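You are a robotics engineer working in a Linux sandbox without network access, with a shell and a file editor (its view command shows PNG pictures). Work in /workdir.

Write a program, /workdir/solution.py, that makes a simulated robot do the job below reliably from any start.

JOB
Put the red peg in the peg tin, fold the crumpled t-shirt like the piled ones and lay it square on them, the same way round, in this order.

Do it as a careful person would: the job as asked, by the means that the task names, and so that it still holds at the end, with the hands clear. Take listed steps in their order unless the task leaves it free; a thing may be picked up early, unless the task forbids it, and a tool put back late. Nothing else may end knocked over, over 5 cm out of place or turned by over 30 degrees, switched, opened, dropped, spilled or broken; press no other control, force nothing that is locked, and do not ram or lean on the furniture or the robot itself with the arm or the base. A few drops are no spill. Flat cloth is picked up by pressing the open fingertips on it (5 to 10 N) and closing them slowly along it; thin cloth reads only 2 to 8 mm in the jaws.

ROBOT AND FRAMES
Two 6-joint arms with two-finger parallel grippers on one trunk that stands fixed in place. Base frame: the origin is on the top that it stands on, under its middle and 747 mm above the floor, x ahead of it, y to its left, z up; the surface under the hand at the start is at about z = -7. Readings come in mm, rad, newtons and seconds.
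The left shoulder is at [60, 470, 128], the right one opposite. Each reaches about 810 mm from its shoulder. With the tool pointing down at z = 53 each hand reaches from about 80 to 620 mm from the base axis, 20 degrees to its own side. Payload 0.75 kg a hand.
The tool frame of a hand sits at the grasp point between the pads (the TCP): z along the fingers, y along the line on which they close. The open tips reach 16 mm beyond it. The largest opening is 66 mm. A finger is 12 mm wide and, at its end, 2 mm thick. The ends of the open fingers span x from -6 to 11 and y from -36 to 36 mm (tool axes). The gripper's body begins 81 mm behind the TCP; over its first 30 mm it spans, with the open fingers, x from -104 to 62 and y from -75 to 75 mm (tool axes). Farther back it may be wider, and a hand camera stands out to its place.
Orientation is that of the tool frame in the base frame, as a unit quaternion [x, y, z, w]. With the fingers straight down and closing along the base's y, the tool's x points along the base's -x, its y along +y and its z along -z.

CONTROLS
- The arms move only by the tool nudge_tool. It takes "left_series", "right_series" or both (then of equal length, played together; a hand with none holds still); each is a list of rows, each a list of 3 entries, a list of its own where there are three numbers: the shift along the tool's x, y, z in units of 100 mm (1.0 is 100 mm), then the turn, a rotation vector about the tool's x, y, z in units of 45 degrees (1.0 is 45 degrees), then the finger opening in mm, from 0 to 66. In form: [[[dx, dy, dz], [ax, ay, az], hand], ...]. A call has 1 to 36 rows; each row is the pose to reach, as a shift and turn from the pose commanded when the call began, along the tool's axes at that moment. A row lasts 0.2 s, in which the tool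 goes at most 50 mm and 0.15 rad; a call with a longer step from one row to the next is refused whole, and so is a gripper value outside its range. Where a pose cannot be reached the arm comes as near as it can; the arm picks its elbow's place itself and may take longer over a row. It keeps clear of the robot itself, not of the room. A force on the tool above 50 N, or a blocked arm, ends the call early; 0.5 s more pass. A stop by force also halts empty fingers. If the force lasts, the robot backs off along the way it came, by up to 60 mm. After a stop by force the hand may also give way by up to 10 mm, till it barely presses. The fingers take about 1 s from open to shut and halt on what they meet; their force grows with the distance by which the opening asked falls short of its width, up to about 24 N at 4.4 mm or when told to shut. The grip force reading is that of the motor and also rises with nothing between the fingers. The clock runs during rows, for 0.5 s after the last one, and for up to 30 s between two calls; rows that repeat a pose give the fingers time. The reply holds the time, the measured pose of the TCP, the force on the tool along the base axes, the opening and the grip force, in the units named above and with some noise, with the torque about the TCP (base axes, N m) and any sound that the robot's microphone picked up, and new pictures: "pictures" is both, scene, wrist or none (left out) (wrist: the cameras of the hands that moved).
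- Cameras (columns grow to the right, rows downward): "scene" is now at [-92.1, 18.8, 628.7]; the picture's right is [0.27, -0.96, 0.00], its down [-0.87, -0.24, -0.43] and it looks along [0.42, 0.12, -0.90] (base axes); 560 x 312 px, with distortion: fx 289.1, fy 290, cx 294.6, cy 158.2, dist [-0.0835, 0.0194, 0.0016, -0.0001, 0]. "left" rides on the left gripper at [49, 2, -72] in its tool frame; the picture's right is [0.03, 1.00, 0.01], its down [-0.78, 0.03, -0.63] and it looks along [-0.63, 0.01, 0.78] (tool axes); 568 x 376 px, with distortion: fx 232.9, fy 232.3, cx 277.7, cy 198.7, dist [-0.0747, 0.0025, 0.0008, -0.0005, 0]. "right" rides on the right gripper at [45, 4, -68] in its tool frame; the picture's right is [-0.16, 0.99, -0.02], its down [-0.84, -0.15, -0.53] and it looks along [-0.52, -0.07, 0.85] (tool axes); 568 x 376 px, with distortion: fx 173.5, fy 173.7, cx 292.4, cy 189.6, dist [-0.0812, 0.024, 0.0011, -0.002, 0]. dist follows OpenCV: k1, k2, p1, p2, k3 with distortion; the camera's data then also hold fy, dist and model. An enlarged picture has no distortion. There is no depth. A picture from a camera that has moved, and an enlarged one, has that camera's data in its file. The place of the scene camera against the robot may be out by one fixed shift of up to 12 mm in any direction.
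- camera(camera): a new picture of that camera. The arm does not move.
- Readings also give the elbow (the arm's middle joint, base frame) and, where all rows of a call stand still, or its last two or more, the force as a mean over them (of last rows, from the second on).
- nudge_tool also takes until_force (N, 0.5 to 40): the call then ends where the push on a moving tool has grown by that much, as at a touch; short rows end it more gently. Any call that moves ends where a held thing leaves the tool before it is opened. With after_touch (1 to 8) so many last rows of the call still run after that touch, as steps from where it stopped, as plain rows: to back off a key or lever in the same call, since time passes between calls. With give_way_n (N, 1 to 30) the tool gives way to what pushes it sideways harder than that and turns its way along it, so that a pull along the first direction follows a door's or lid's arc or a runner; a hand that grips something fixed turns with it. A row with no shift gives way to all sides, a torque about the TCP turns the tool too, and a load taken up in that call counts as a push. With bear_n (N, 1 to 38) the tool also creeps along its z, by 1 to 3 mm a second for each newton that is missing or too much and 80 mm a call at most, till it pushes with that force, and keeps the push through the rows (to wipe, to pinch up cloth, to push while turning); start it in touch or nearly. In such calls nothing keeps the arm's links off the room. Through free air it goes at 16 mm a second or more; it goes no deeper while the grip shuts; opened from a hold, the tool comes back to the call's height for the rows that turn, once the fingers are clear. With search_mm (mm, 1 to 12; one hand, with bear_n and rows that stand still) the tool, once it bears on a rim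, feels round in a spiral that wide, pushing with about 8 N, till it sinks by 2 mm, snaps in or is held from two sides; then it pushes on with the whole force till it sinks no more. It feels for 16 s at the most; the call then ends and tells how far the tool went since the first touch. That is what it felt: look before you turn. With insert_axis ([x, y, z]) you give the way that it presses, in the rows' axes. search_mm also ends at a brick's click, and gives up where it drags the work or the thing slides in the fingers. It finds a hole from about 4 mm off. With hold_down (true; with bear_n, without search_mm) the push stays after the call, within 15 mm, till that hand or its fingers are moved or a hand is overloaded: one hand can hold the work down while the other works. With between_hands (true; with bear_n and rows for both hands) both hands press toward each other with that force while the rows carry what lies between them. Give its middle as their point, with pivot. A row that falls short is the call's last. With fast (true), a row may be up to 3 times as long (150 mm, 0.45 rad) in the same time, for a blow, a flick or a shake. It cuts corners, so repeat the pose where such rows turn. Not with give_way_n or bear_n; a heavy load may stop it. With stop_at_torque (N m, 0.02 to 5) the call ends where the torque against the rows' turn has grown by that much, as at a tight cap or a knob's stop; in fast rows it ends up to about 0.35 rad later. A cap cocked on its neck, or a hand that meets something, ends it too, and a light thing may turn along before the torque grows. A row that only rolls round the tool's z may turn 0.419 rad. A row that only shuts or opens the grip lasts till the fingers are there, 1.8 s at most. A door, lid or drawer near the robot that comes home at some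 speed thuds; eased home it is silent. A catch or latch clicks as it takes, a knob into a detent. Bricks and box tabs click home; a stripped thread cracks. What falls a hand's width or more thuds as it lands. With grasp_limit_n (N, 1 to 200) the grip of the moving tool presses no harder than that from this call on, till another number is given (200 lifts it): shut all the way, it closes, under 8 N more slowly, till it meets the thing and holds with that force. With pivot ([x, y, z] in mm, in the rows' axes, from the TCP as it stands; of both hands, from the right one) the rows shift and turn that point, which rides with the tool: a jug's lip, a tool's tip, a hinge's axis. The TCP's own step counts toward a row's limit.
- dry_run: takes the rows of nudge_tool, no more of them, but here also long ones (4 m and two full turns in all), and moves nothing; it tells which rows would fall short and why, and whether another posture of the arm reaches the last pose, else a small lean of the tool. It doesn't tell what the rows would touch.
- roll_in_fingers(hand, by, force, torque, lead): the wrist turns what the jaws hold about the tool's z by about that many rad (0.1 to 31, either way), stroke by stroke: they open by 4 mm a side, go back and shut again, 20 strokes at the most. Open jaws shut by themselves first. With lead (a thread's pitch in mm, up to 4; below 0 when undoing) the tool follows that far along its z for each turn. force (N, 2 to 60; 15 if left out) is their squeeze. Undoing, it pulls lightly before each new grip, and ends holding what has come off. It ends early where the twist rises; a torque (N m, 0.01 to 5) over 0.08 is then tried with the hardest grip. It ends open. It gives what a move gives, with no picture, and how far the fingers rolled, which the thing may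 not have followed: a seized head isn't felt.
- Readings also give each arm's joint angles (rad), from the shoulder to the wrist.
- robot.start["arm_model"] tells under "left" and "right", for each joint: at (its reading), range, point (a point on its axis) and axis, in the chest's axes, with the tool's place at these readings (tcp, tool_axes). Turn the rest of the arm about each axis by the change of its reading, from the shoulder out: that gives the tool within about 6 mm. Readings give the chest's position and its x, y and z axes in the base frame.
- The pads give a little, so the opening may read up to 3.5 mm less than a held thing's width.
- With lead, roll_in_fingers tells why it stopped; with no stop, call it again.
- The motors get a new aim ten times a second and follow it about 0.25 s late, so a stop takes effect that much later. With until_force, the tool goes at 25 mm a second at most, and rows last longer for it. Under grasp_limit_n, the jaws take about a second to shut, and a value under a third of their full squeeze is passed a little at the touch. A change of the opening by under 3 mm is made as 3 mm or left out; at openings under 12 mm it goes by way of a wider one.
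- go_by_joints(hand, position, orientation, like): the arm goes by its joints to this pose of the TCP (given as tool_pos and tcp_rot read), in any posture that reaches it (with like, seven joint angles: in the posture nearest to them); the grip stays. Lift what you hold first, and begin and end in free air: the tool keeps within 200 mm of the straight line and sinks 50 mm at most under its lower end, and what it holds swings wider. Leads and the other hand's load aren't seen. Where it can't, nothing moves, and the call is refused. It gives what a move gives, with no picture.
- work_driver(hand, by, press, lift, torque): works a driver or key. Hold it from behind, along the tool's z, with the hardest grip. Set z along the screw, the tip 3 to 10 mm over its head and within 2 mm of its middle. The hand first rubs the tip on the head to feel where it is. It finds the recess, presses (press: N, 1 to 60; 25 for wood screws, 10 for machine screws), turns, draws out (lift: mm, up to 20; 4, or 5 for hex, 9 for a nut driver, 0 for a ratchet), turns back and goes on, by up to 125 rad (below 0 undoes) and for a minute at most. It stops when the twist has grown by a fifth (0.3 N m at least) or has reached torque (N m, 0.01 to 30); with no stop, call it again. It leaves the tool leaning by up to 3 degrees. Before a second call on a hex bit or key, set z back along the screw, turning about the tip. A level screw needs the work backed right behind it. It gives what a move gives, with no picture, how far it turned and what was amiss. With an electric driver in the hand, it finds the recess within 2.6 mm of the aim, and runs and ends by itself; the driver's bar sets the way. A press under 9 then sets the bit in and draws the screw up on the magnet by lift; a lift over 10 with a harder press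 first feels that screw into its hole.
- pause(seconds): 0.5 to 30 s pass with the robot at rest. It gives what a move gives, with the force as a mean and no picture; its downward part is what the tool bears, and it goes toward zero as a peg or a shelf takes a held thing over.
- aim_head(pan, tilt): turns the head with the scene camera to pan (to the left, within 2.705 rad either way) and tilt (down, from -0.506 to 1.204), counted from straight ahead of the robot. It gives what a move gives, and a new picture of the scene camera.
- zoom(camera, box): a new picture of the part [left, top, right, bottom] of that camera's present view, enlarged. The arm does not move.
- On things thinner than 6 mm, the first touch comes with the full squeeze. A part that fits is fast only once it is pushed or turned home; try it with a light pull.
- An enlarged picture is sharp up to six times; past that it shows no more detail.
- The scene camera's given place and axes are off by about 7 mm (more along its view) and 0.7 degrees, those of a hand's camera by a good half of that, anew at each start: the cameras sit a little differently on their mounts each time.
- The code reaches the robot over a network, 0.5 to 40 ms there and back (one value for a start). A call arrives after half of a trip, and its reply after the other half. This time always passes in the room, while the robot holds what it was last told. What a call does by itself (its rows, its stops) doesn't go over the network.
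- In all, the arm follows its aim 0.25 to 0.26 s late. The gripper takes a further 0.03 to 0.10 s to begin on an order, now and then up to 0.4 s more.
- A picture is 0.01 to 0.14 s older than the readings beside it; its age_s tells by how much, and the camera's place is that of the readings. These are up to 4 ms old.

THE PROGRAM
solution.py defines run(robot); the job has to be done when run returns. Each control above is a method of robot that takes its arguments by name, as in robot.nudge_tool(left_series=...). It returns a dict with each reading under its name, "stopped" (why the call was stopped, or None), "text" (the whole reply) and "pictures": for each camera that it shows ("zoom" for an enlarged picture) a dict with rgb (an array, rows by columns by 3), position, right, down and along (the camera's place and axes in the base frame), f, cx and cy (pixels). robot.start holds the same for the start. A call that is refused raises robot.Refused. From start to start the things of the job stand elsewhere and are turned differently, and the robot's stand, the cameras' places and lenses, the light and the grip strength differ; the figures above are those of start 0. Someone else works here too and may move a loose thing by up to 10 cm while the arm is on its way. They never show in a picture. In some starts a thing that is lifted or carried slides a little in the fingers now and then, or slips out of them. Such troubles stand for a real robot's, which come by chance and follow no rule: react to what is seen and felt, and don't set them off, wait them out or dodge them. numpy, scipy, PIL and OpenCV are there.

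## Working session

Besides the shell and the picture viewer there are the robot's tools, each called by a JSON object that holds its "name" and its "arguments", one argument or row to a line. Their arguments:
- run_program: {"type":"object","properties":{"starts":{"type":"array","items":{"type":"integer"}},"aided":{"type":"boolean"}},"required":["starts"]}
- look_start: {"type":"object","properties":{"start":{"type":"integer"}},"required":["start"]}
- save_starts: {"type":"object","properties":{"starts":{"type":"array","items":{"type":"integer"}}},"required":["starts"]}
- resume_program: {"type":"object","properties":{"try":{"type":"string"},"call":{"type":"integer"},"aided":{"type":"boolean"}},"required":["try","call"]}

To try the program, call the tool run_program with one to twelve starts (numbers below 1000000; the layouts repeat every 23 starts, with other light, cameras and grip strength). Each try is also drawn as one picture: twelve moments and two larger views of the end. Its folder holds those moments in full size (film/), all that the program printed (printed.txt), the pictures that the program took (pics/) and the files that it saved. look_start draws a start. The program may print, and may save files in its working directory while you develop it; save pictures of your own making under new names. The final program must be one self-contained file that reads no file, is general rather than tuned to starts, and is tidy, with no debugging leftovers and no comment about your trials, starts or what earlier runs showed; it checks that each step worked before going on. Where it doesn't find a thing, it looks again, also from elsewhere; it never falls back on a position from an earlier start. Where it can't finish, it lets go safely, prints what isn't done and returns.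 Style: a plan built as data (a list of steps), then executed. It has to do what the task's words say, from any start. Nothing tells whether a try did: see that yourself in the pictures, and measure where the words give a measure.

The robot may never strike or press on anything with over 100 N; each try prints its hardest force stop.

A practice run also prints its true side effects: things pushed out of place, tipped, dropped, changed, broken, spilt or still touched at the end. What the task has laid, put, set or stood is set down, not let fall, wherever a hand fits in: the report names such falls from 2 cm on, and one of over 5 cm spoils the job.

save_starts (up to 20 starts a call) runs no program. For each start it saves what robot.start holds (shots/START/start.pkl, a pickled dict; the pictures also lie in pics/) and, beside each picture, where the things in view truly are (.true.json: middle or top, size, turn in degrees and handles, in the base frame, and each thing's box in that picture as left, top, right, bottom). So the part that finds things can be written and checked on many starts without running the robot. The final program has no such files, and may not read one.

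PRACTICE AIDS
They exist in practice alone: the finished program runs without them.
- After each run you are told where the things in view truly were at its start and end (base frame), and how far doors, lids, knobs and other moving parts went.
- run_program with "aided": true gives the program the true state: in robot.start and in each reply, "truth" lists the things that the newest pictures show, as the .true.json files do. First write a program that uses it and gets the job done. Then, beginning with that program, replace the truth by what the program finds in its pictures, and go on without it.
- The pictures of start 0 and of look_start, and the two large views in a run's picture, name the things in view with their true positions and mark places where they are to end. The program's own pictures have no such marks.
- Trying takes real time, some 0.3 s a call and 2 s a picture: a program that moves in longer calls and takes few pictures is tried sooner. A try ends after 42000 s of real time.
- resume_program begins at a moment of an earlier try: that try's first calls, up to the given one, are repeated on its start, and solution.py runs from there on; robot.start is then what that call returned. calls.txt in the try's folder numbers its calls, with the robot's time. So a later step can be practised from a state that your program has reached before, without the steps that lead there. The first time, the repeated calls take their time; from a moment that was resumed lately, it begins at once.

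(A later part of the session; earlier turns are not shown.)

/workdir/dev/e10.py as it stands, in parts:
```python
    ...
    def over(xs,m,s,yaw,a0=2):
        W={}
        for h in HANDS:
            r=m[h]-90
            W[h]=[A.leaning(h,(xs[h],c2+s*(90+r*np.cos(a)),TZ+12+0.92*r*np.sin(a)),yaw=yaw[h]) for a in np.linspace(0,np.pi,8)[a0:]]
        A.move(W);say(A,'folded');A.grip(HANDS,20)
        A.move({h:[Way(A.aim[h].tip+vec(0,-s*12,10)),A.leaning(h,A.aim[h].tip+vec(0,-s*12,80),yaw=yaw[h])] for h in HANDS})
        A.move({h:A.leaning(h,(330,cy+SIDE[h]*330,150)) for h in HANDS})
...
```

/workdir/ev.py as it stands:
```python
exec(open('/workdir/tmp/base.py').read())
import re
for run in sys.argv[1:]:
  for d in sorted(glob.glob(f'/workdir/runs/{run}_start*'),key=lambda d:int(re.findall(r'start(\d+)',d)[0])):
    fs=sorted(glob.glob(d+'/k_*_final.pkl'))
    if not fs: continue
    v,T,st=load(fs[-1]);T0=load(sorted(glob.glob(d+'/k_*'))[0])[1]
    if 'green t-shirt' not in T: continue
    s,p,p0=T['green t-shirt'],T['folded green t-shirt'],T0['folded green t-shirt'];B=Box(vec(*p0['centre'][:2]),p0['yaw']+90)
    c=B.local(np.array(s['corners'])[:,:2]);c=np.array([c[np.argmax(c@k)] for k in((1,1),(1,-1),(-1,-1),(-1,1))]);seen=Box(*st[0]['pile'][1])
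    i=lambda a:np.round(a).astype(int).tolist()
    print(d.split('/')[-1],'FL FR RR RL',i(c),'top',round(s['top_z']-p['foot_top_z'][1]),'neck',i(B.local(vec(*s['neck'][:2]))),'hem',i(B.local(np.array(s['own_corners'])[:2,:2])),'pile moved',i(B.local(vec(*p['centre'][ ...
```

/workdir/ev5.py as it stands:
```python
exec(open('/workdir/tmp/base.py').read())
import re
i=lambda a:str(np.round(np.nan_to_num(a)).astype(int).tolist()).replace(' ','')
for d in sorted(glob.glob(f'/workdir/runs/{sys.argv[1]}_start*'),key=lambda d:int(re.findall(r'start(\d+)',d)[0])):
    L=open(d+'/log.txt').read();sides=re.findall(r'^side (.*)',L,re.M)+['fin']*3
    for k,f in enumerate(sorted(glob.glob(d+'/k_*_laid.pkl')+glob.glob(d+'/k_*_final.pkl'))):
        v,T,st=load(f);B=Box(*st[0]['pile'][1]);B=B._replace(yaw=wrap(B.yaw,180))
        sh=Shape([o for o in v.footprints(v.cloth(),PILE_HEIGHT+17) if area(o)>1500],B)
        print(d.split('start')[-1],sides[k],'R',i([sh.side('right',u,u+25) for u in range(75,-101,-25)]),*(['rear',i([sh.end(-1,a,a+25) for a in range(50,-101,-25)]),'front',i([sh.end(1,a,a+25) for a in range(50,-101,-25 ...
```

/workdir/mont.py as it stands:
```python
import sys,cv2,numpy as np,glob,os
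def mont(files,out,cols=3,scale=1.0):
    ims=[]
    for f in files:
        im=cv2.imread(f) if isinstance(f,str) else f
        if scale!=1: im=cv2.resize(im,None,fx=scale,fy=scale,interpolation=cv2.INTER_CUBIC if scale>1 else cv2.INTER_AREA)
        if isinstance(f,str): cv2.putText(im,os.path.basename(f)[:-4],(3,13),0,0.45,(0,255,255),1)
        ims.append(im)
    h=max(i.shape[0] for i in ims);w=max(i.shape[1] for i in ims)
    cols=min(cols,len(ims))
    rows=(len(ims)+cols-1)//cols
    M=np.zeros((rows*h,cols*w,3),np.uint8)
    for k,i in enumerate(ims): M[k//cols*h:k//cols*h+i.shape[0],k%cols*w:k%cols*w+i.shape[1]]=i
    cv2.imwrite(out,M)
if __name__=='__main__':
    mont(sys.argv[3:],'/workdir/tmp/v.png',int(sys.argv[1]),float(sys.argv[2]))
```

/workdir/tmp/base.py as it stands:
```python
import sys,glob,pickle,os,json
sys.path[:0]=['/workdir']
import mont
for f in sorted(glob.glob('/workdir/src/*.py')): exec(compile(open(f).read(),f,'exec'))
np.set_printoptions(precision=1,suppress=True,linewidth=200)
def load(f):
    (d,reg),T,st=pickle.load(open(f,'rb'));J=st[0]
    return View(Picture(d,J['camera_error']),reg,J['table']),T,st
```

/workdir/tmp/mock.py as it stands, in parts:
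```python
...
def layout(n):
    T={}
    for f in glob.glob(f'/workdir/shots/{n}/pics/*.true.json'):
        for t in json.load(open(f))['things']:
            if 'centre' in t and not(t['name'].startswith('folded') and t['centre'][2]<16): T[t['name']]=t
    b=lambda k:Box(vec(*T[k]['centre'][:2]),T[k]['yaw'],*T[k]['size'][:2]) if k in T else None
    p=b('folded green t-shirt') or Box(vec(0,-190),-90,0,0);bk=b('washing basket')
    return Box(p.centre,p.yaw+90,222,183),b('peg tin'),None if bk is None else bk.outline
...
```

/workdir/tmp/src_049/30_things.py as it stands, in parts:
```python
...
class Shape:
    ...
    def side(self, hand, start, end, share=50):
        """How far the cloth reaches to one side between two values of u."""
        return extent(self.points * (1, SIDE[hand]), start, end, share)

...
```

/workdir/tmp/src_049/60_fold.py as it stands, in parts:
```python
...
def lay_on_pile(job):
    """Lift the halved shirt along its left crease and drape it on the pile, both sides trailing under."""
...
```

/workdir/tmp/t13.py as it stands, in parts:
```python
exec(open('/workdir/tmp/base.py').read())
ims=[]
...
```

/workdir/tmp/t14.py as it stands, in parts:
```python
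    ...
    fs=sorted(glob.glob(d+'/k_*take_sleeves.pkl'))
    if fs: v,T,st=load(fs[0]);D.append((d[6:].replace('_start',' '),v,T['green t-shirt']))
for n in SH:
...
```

View /workdir/tmp/v.png

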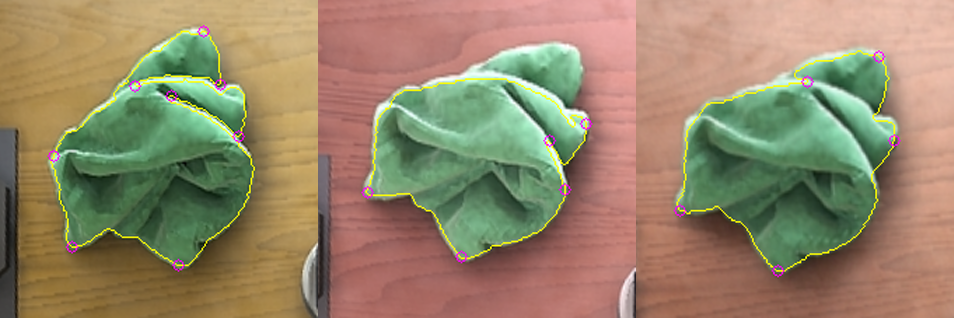

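```bash
cd /workdir; python3 ev.py 049 | cut -c10-200 | sed 's/pile moved//'; python3 ev5.py 049 | cut -c1-220; grep -H bite runs/049_start{233,301,308,310,336,340,362}/log.txt | sed "s/runs.049_start//; s/.log.txt: *bite//; s/'left'/L/; s/'right'/R/" | tr '\n' ' '; python3 - <<'E'
import cv2,glob,mont,numpy as np
ims=[]
for d in sorted(glob.glob('runs/049_start*')):
    f=glob.glob(d+'/top_*final.png');g=glob.glob(d+'/top_*side.png')
    if f:
        a=cv2.imread(f[0])[:250,25:225];b=cv2.resize(cv2.imread(g[0]),(378,250))[:,40:320];im=np.hstack([a,b]);cv2.putText(im,d[-3:],(3,14),0,.5,(0,255,255));ims.append(im)
mont.mont(ims,'tmp/v.png',3)
E
```

```text
233 FL FR RR RL [[84, 105], [124, -20], [-75, -87], [-100, 100]] top 50 neck [95, 9] hem [[81, 15], [65, 7]]  [0, 0] 0.0 seen [4, 3] -1 {'skew': 12, 'side': -38, 'behind': 12}
301 FL FR RR RL [[99, 81], [103, -67], [-111, -62], [-105, 95]] top 43 neck [98, 3] hem [[88, 39], [58, 46]]  [0, 0] 0.0 seen [3, 0] 0 {'skew': 12, 'side': -38, 'behind': 26}
308 FL FR RR RL [[86, 102], [94, -72], [-97, -73], [-117, 93]] top 48 neck [97, 12] hem [[57, 25], [41, 25]]  [0, 0] 0.0 seen [4, 0] 0 {'skew': 18, 'side': -34, 'behind': 16}
309 FL FR RR RL [[94, 99], [93, -76], [-80, -83], [-106, 103]] top 44 neck [104, 15] hem [[83, 37], [83, -22]]  [0, 0] 0.0 seen [4, 3] 1 {'skew': 6, 'side': -42, 'behind': 8}
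310 FL FR RR RL [[107, 85], [71, -69], [-114, -67], [-98, 107]] top 51 neck [80, -4] hem [[81, 15], [61, 8]]  [0, 0] 0.0 seen [4, -1] 0 {'skew': 12, 'side': -38, 'behind': 12}
336 FL FR RR RL [[90, 92], [97, -77], [-94, -88], [-121, 80]] top 55 neck [92, 0] hem [[52, 31], [53, 5]]  [0, 0] 0.0 seen [2, 2] 0 {'skew': 12, 'side': -38, 'behind': 26}
340 FL FR RR RL [[90, 89], [98, -63], [-91, -81], [-116, 80]] top 53 neck [79, 14] hem [[94, 46], [72, -4]]  [0, 0] 0.0 seen [4, 0] 0 {'skew': 18, 'side': -34, 'behind': 30}
362 FL FR RR RL [[77, 90], [100, -82], [-109, -88], [-113, 79]] top 64 neck [95, -4] hem [[80, 28], [43, 23]]  [0, 0] 0.0 seen [6, 1] 1 {'skew': 6, 'side': -42, 'behind': 8}
389 FL FR RR RL [[103, 87], [86, -37], [-99, -85], [-99, 97]] top 55 neck [89, -8] hem [[86, 26], [46, 17]]  [1, 0] 0.0 seen [2, 2] -1 {'skew': 18, 'side': -34, 'behind': 30}
233 fin R [67,79,80,80,83,83,82,64]
233 fin R [67,79,80,80,83,83,82,75] rear [-107,-109,-110,-109,-108,-105,-80] front [102,101,100,120,131,88,58] y -202
301 fin R [71,77,77,78,77,77,77,75]
301 fin R [71,75,77,78,77,77,77,75] rear [-113,-115,-117,-114,-114,-116,-72] front [101,98,99,96,107,107,74] y -227
308 fin R [80,88,82,80,86,96,100,82]
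308 fin R [80,90,85,82,86,96,103,84] rear [-108,-110,-111,-111,-110,-105,-82] front [105,94,98,94,106,110,66] y -188
309 fin R [81,85,88,95,95,95,93,68]
309 fin R [81,85,89,94,96,98,95,73] rear [-109,-111,-112,-112,-111,-108,-78] front [111,107,109,97,115,107,57] y -196
310 fin R [53,79,79,80,80,79,79,82]
310 fin R [53,79,79,79,80,79,79,82] rear [-109,-113,-116,-117,-119,-113,-98] front [100,98,95,95,97,84,38] y -196
336 fin R [82,91,97,98,96,94,94,91]
336 fin R [82,90,96,98,96,94,94,93] rear [-124,-117,-116,-114,-113,-114,-95] front [101,109,108,89,96,95,77] y -216
340 fin R [69,82,91,95,96,101,100,47]
340 fin R [69,83,91,96,97,101,102,93] rear [-119,-120,-110,-110,-108,-105,-91] front [99,92,88,91,99,95,55] y -244
362 fin R [90,96,97,97,97,100,39,3]
362 fin R [90,94,98,97,98,102,108,112] rear [-114,-112,-112,-112,-117,-117,-117] front [96,94,93,93,99,105,94] y -253
389 fin R [67,75,76,77,77,85,88,101]
389 fin R [67,75,76,77,77,86,88,101] rear [-104,-107,-110,-113,-114,-108,-94] front [101,100,93,97,101,88,-32] y -222
233 2 {L: 3.9} 233 2 {R: 4.2} 233 2 {L: 3.6, R: 4.5} 233 2 {L: 3.4, R: 5.0} 233 2 {L: 5.9, R: 7.3} 301 2 {L: 2.3} 301 2 {R: 4.6} 301 2 {L: 3.0, R: 2.5} 301 1 {R: 2.3} 301 0 {R: 2.3} 301 2 {L: 3.0, R: 3.0} 301 2 {L: 6.7, R: 7.4} 308 2 {L: 3.1} 308 2 {R: 6.1} 308 2 {L: 4.5, R: 4.1} 308 2 {L: 3.2, R: 3.2} 308 2 {L: 6.5, R: 7.6} 310 2 {L: 3.3} 310 2 {R: 6.9} 310 2 {L: 4.2, R: 2.7} 310 2 {L: 3.0, R: 2.4} 310 1 {R: 3.3} 310 2 {L: 6.9, R: 2.1} 310 1 {R: 6.9} 336 2 {L: 3.2} 336 2 {R: 2.0} 336 2 {L: 0.0, R: 3.6} 336 1 {L: 3.2} 336 2 {L: 3.6, R: 3.0} 336 2 {L: 6.0, R: 3.0} 336 1 {R: 3.8} 340 2 {L: 3.0} 340 2 {R: 3.4} 340 2 {L: 2.7, R: 3.2} 340 2 {L: 3.4, R: 2.5} 340 1 {R: 3.6} 340 2 {L: 6.3, R: 4.4} 362 2 {L: 2.2} 362 2 {R: 4.0} 362 2 {L: 3.2, R: 3.2} 362 2 {L: 3.0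, R: 3.0} 362 2 {L: 7.2, R: 5.1} 
```

View /workdir/tmp/v.png

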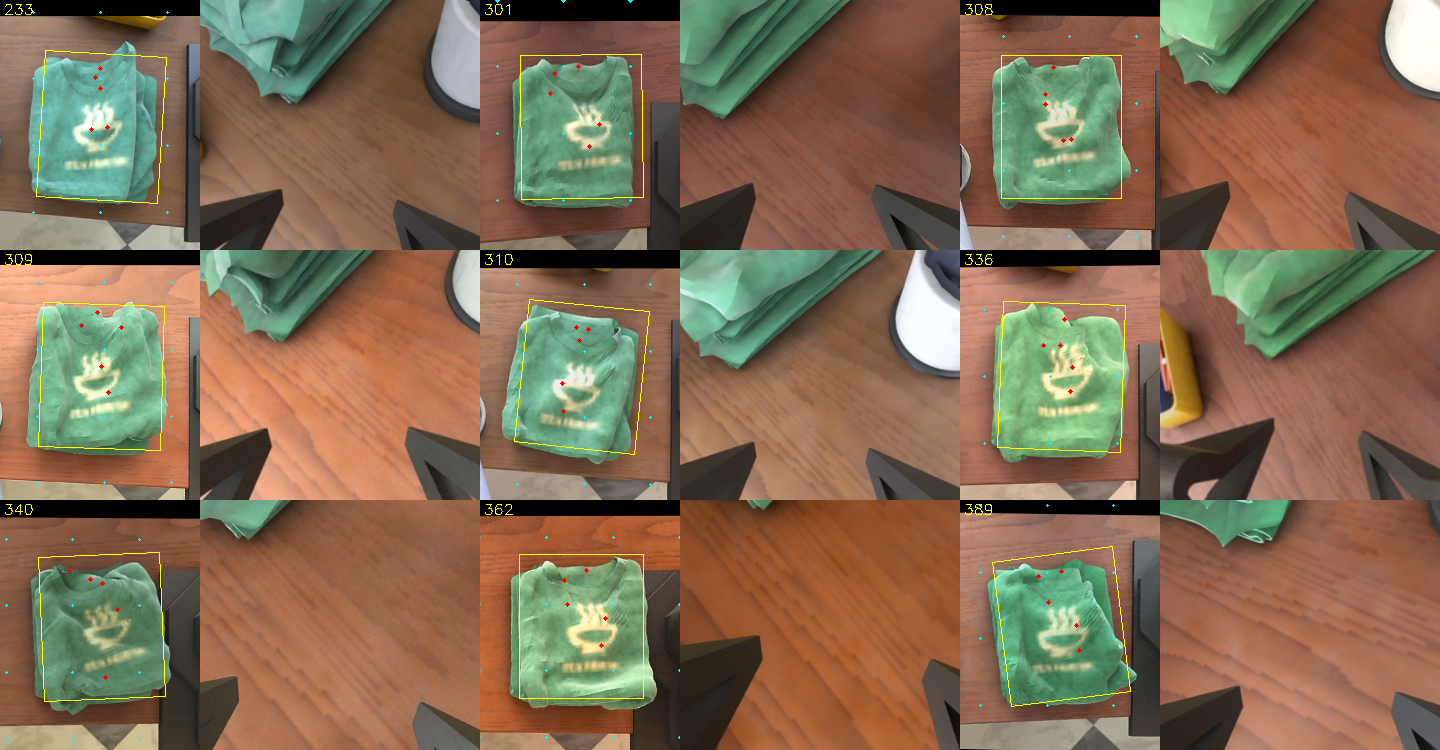

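```bash
cd /workdir; python3 - <<'E'
exec(open('/workdir/tmp/base.py').read())
v,T,st=load(glob.glob('runs/049_start301/k_*final.pkl')[0])
print(T['green t-shirt']);print(T['folded green t-shirt'])
ims=[]
for d in sorted(glob.glob('runs/049_start*')):
    if not glob.glob(d+'/k_*final.pkl'): continue
    a=cv2.imread(sorted(glob.glob(d+'/top_*lay_on_pile.png'))[-1]);a=cv2.resize(a,(250,228),interpolation=cv2.INTER_AREA)
    b=load(glob.glob(d+'/k_*down.pkl')[0])[0].picture.rgb[:,:,::-1];b=cv2.resize(b[:,130:440],(226,228),interpolation=cv2.INTER_AREA)
    im=np.hstack([a,b]);cv2.putText(im,d[-3:],(3,14),0,.5,(0,255,255));ims.append(im)
mont.mont(ims,'tmp/v.png',3)
E
```

```text
{'name': 'green t-shirt', 'centre': [88.0, -215.0, 56.0], 'corners': [[-7.0, -291.0, 70.0], [207.0, -292.0, 50.0], [201.0, -144.0, 46.0], [-4.0, -134.0, 62.0]], 'top_z': 82.0, 'own_corners': [[190.0, -186.0, 46.0], [160.0, -180.0, 41.0], [114.0, -254.0, 40.0], [81.0, -238.0, 68.0]], 'lies_open': 0.25, 'neck': [201.0, -222.0, 47.0]}
{'name': 'folded green t-shirt', 'centre': [103.0, -227.0, 29.0], 'size': [189.0, 229.0, 21.0], 'yaw': -89.0, 'tilt': 0, 'foot_top_z': [19.0, 39.0]}
```

View /workdir/tmp/v.png

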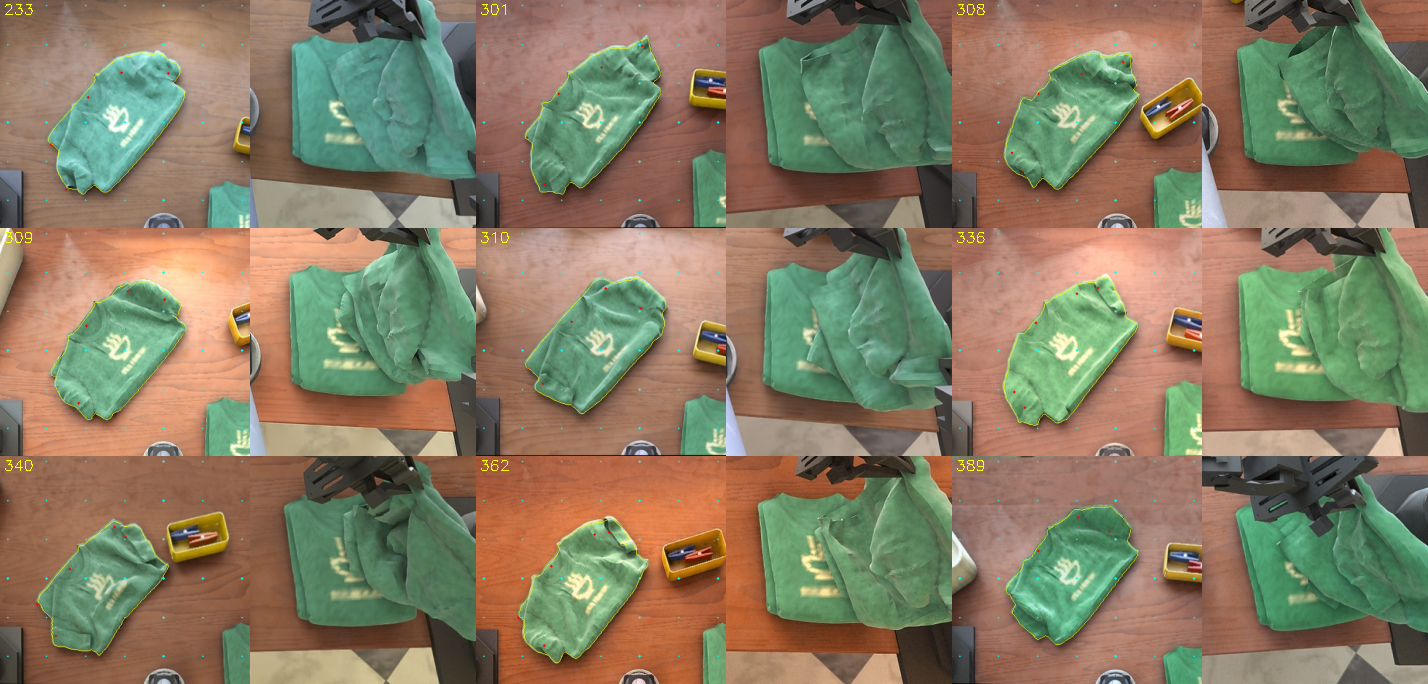

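```bash
cd /workdir; python3 - <<'E'
exec(open('/workdir/tmp/base.py').read())
ims=[]
for d in sorted(glob.glob('runs/049_start*')):
    if not glob.glob(d+'/k_*final.pkl'): continue
    a=cv2.imread(sorted(glob.glob(d+'/top_*laid.png'))[-1]);a=cv2.resize(a,(228,228),interpolation=cv2.INTER_AREA)
    b=load(glob.glob(d+'/k_*over.pkl')[0])[0].picture.rgb[:,:,::-1];b=cv2.resize(b[:,200:550],(255,228),interpolation=cv2.INTER_AREA)
    im=np.hstack([b,a]);cv2.putText(im,d[-3:],(3,14),0,.5,(0,255,255));ims.append(im)
mont.mont(ims,'tmp/v.png',3)
E
```

```text
(no output)
```

View /workdir/tmp/v.png

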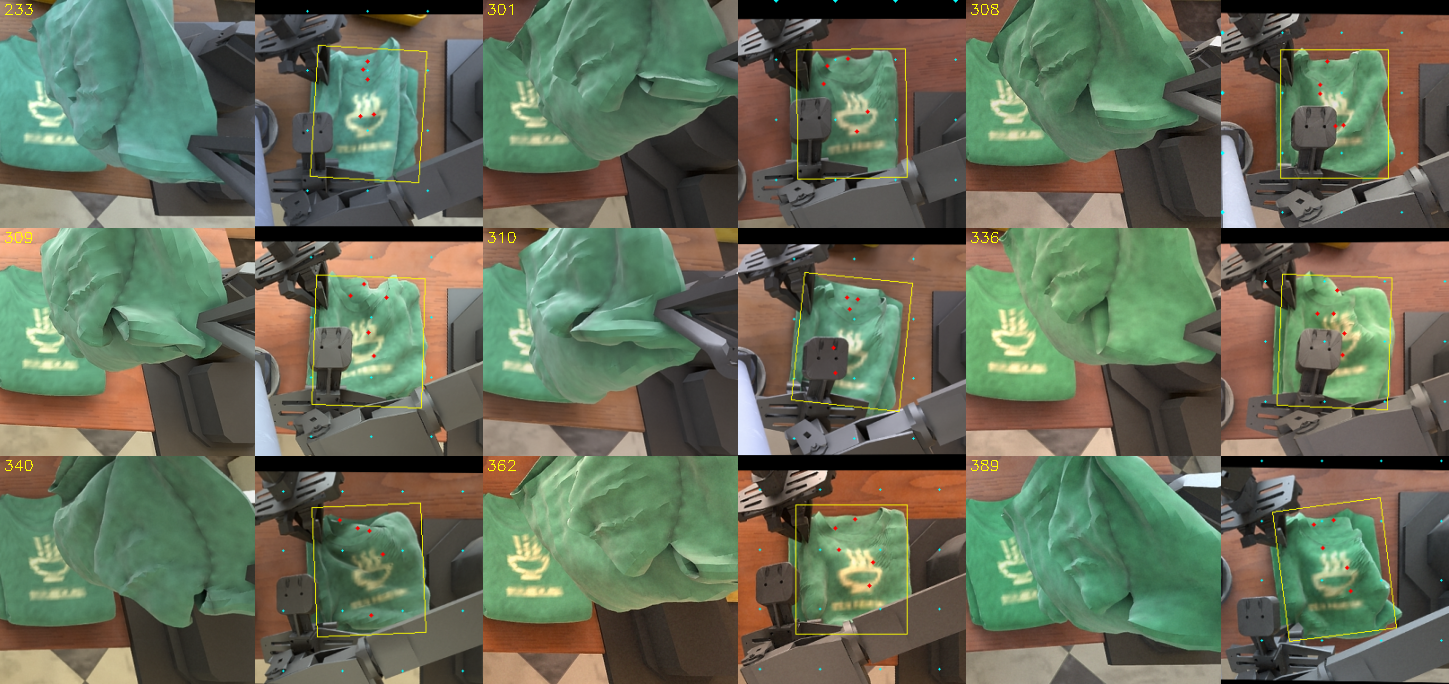

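```bash
cd /workdir; cat ev2.py | cut -c1-250; python3 ev2.py 049 lay_on_pile over down final| cut -c1-170; grep -H 'short\|places' runs/049_start*/log.txt | sed 's/np.float64//g' | cut -c15-120 | uniq | head -30
```

```text
exec(open('/workdir/tmp/base.py').read())
import re
i=lambda a:str(np.round(a).astype(int).tolist()).replace(' ','')
for name in sys.argv[2:]:
  print(name,'(hemL hemR slvR slvL neck)')
  for d in sorted(glob.glob(f'/workdir/runs/{sys.argv[1]}_start*'),key=lambda d:int(re.findall(r'start(\d+)',d)[0])):
    fs=sorted(glob.glob(d+f'/k_*_{name}.pkl'))
    if not fs: continue
    _,T,st=pickle.load(open(fs[-1],'rb'));s=T['green t-shirt'];P=np.array(s['own_corners']+[s['neck']]);z=st[0]['table']
    B=Box(*st[0]['shirt'][1]);ex=''
    if name in('over','down','laid','final'):
        B=Box(*st[0]['pile'][1]);z+=41
    for h in HANDS:
        t=st[3][h+'_tool_pos']+16*Rotation.from_quat(st[3][h+'_tcp_rot']).apply(UP)+st[2][h]
        if abs(t[1])<420: ex+=' '+h[0]+i(np.r_[B.local(t[:2]),t[2]-z])+str(st[3][h+'_opening'])
    print(d.split('start')[-1],i(np.c_[B.local(P[:,:2]),P[:,2]-z]),'top',round(s['top_z']-z),ex)
lay_on_pile (hemL hemR slvR slvL neck)
233 [[207,149,2],[186,-108,2],[94,-184,1],[102,214,3],[211,-4,12]] top 36 
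301 [[217,135,0],[187,-125,0],[143,-235,5],[107,199,0],[227,-3,6]] top 28 
308 [[175,151,1],[168,-120,1],[106,-211,1],[122,169,1],[220,-9,3]] top 37 
309 [[197,151,2],[189,-136,2],[103,-181,2],[102,164,2],[214,0,14]] top 37 
310 [[212,139,2],[190,-146,3],[89,-165,2],[157,145,27],[203,-24,7]] top 33 
336 [[152,168,2],[191,-127,2],[159,-174,23],[105,182,1],[223,-2,3]] top 31 
340 [[230,126,1],[191,-153,1],[153,-149,26],[143,161,32],[217,2,7]] top 32 
362 [[200,151,2],[172,-136,1],[146,-164,38],[104,169,0],[213,-5,4]] top 42 
389 [[199,125,1],[197,-139,1],[110,-162,1],[166,157,11],[219,-6,4]] top 35 
over (hemL hemR slvR slvL neck)
233 [[74,30,283],[71,56,123],[25,0,37],[-11,52,224],[87,14,281]] top 361  l[40,33,340]5.6 r[-93,10,337]7.0
301 [[82,13,288],[42,59,93],[7,-18,21],[-36,50,216],[90,10,257]] top 356  l[50,25,329]6.4 r[-99,12,334]6.9
308 [[56,27,274],[30,63,112],[-15,-30,42],[-23,49,217],[91,21,263]] top 370  l[52,29,333]6.1 r[-94,8,352]7.0
309 [[76,27,277],[73,28,113],[16,-7,34],[-20,55,223],[97,18,281]] top 361  l[48,29,333]5.3 r[-92,8,351]4.2
310 [[73,31,267],[55,38,105],[-41,3,30],[-23,58,218],[71,21,256]] top 361  l[39,30,336]6.6 r[-86,10,346]6.6
336 [[50,25,283],[76,54,142],[52,-15,43],[-1,43,226],[99,33,287]] top 362  l[46,34,341]5.0 r[-97,9,347]3.8
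340 [[82,33,297],[70,21,100],[44,-30,42],[-66,51,222],[76,21,287]] top 356  l[51,36,340]4.9 r[-100,5,339]4.2
362 [[73,25,295],[50,57,106],[13,-36,34],[-24,43,229],[90,17,274]] top 363  l[52,33,346]7.0 r[-98,8,351]4.6
389 [[77,24,275],[50,35,92],[-28,-24,26],[-6,35,203],[84,16,248]] top 359  l[50,30,331]6.4 r[-95,5,349]4.5
down (hemL hemR slvR slvL neck)
233 [[72,-23,126],[61,4,3],[3,-8,2],[-5,-24,63],[92,-45,126]] top 200  l[37,-32,184]5.6 r[-88,-77,177]6.7
301 [[74,-37,143],[49,43,25],[8,-27,0],[-36,-31,54],[89,-45,114]] top 188  l[38,-35,182]6.2 r[-103,-77,168]6.9
308 [[55,-22,132],[36,25,2],[-15,-15,1],[-12,-27,61],[94,-18,124]] top 204  l[45,-22,191]6.1 r[-89,-85,189]7.0
309 [[79,-46,132],[79,-27,3],[20,0,2],[-8,-29,68],[103,-52,137]] top 205  l[46,-42,188]5.3 r[-92,-73,188]4.2
310 [[76,-23,114],[57,7,3],[-51,22,2],[-12,-18,58],[75,-33,102]] top 200  l[40,-34,184]6.6 r[-84,-78,185]6.6
336 [[34,-41,124],[51,2,20],[19,-16,2],[-16,-35,66],[84,-28,127]] top 204  l[29,-31,181]5.0 r[-108,-80,182]3.8
340 [[63,-12,140],[68,-9,19],[28,-25,1],[-74,-41,58],[59,-24,128]] top 194  l[34,-22,181]4.9 r[-104,-88,177]4.2
362 [[71,-56,128],[40,6,30],[16,-35,1],[-28,-51,62],[88,-65,108]] top 205  l[53,-43,183]7.0 r[-98,-74,189]4.6
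389 [[64,-17,125],[43,14,2],[-34,-22,1],[-11,-27,47],[74,-23,98]] top 199  l[31,-22,181]6.1 r[-104,-84,187]4.5
final (hemL hemR slvR slvL neck)
233 [[77,13,5],[61,5,2],[3,-8,2],[-1,15,29],[91,7,12]] top 51 
301 [[84,40,6],[55,47,1],[8,-27,0],[-25,-10,28],[95,4,7]] top 42 
308 [[53,25,9],[37,25,1],[-15,-14,1],[-17,-2,26],[93,12,4]] top 48 
309 [[80,32,2],[79,-27,3],[20,0,2],[-19,-11,9],[101,10,15]] top 45 
310 [[77,15,9],[58,9,3],[-51,22,2],[-10,28,23],[76,-3,19]] top 52 
336 [[50,29,21],[51,3,3],[19,-16,2],[-18,-14,20],[90,-1,12]] top 56 
340 [[90,45,2],[68,-4,2],[28,-24,1],[-72,-2,17],[75,14,20]] top 53 
362 [[74,26,1],[37,21,1],[16,-35,1],[-24,-30,18],[89,-7,3]] top 64 
389 [[84,25,1],[43,15,2],[-34,-22,1],[3,-22,29],[87,-10,11]] top 55 
233/log.txt:places {'left': (44.77605640002213), 'right': (-90.77605640002213)} Box(centre=array([309.9, 1
301/log.txt:places {'left': (46.64230965778334), 'right': (-92.64230965778334)} Box(centre=array([317.8, 1
308/log.txt:places {'left': (47.980247561422246), 'right': (-93.98024756142225)} Box(centre=array([317.4, 
309/log.txt:places {'left': (46.16738550631496), 'right': (-92.16738550631496)} Box(centre=array([309.5, 1
310/log.txt:places {'left': (42.21819286078767), 'right': (-88.21819286078767)} Box(centre=array([322.7, 1
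336/log.txt:places {'left': (49.76993703672329), 'right': (-95.76993703672329)} Box(centre=array([306.3, 1
340/log.txt:places {'left': (48.11470416788896), 'right': (-94.11470416788896)} Box(centre=array([286.3, 1
362/log.txt:places {'left': (48.87354062709446), 'right': (-94.87354062709446)} Box(centre=array([279.7, 1
389/log.txt:places {'left': (47.8801739765227), 'right': (-93.8801739765227)} Box(centre=array([315.8, 122
```

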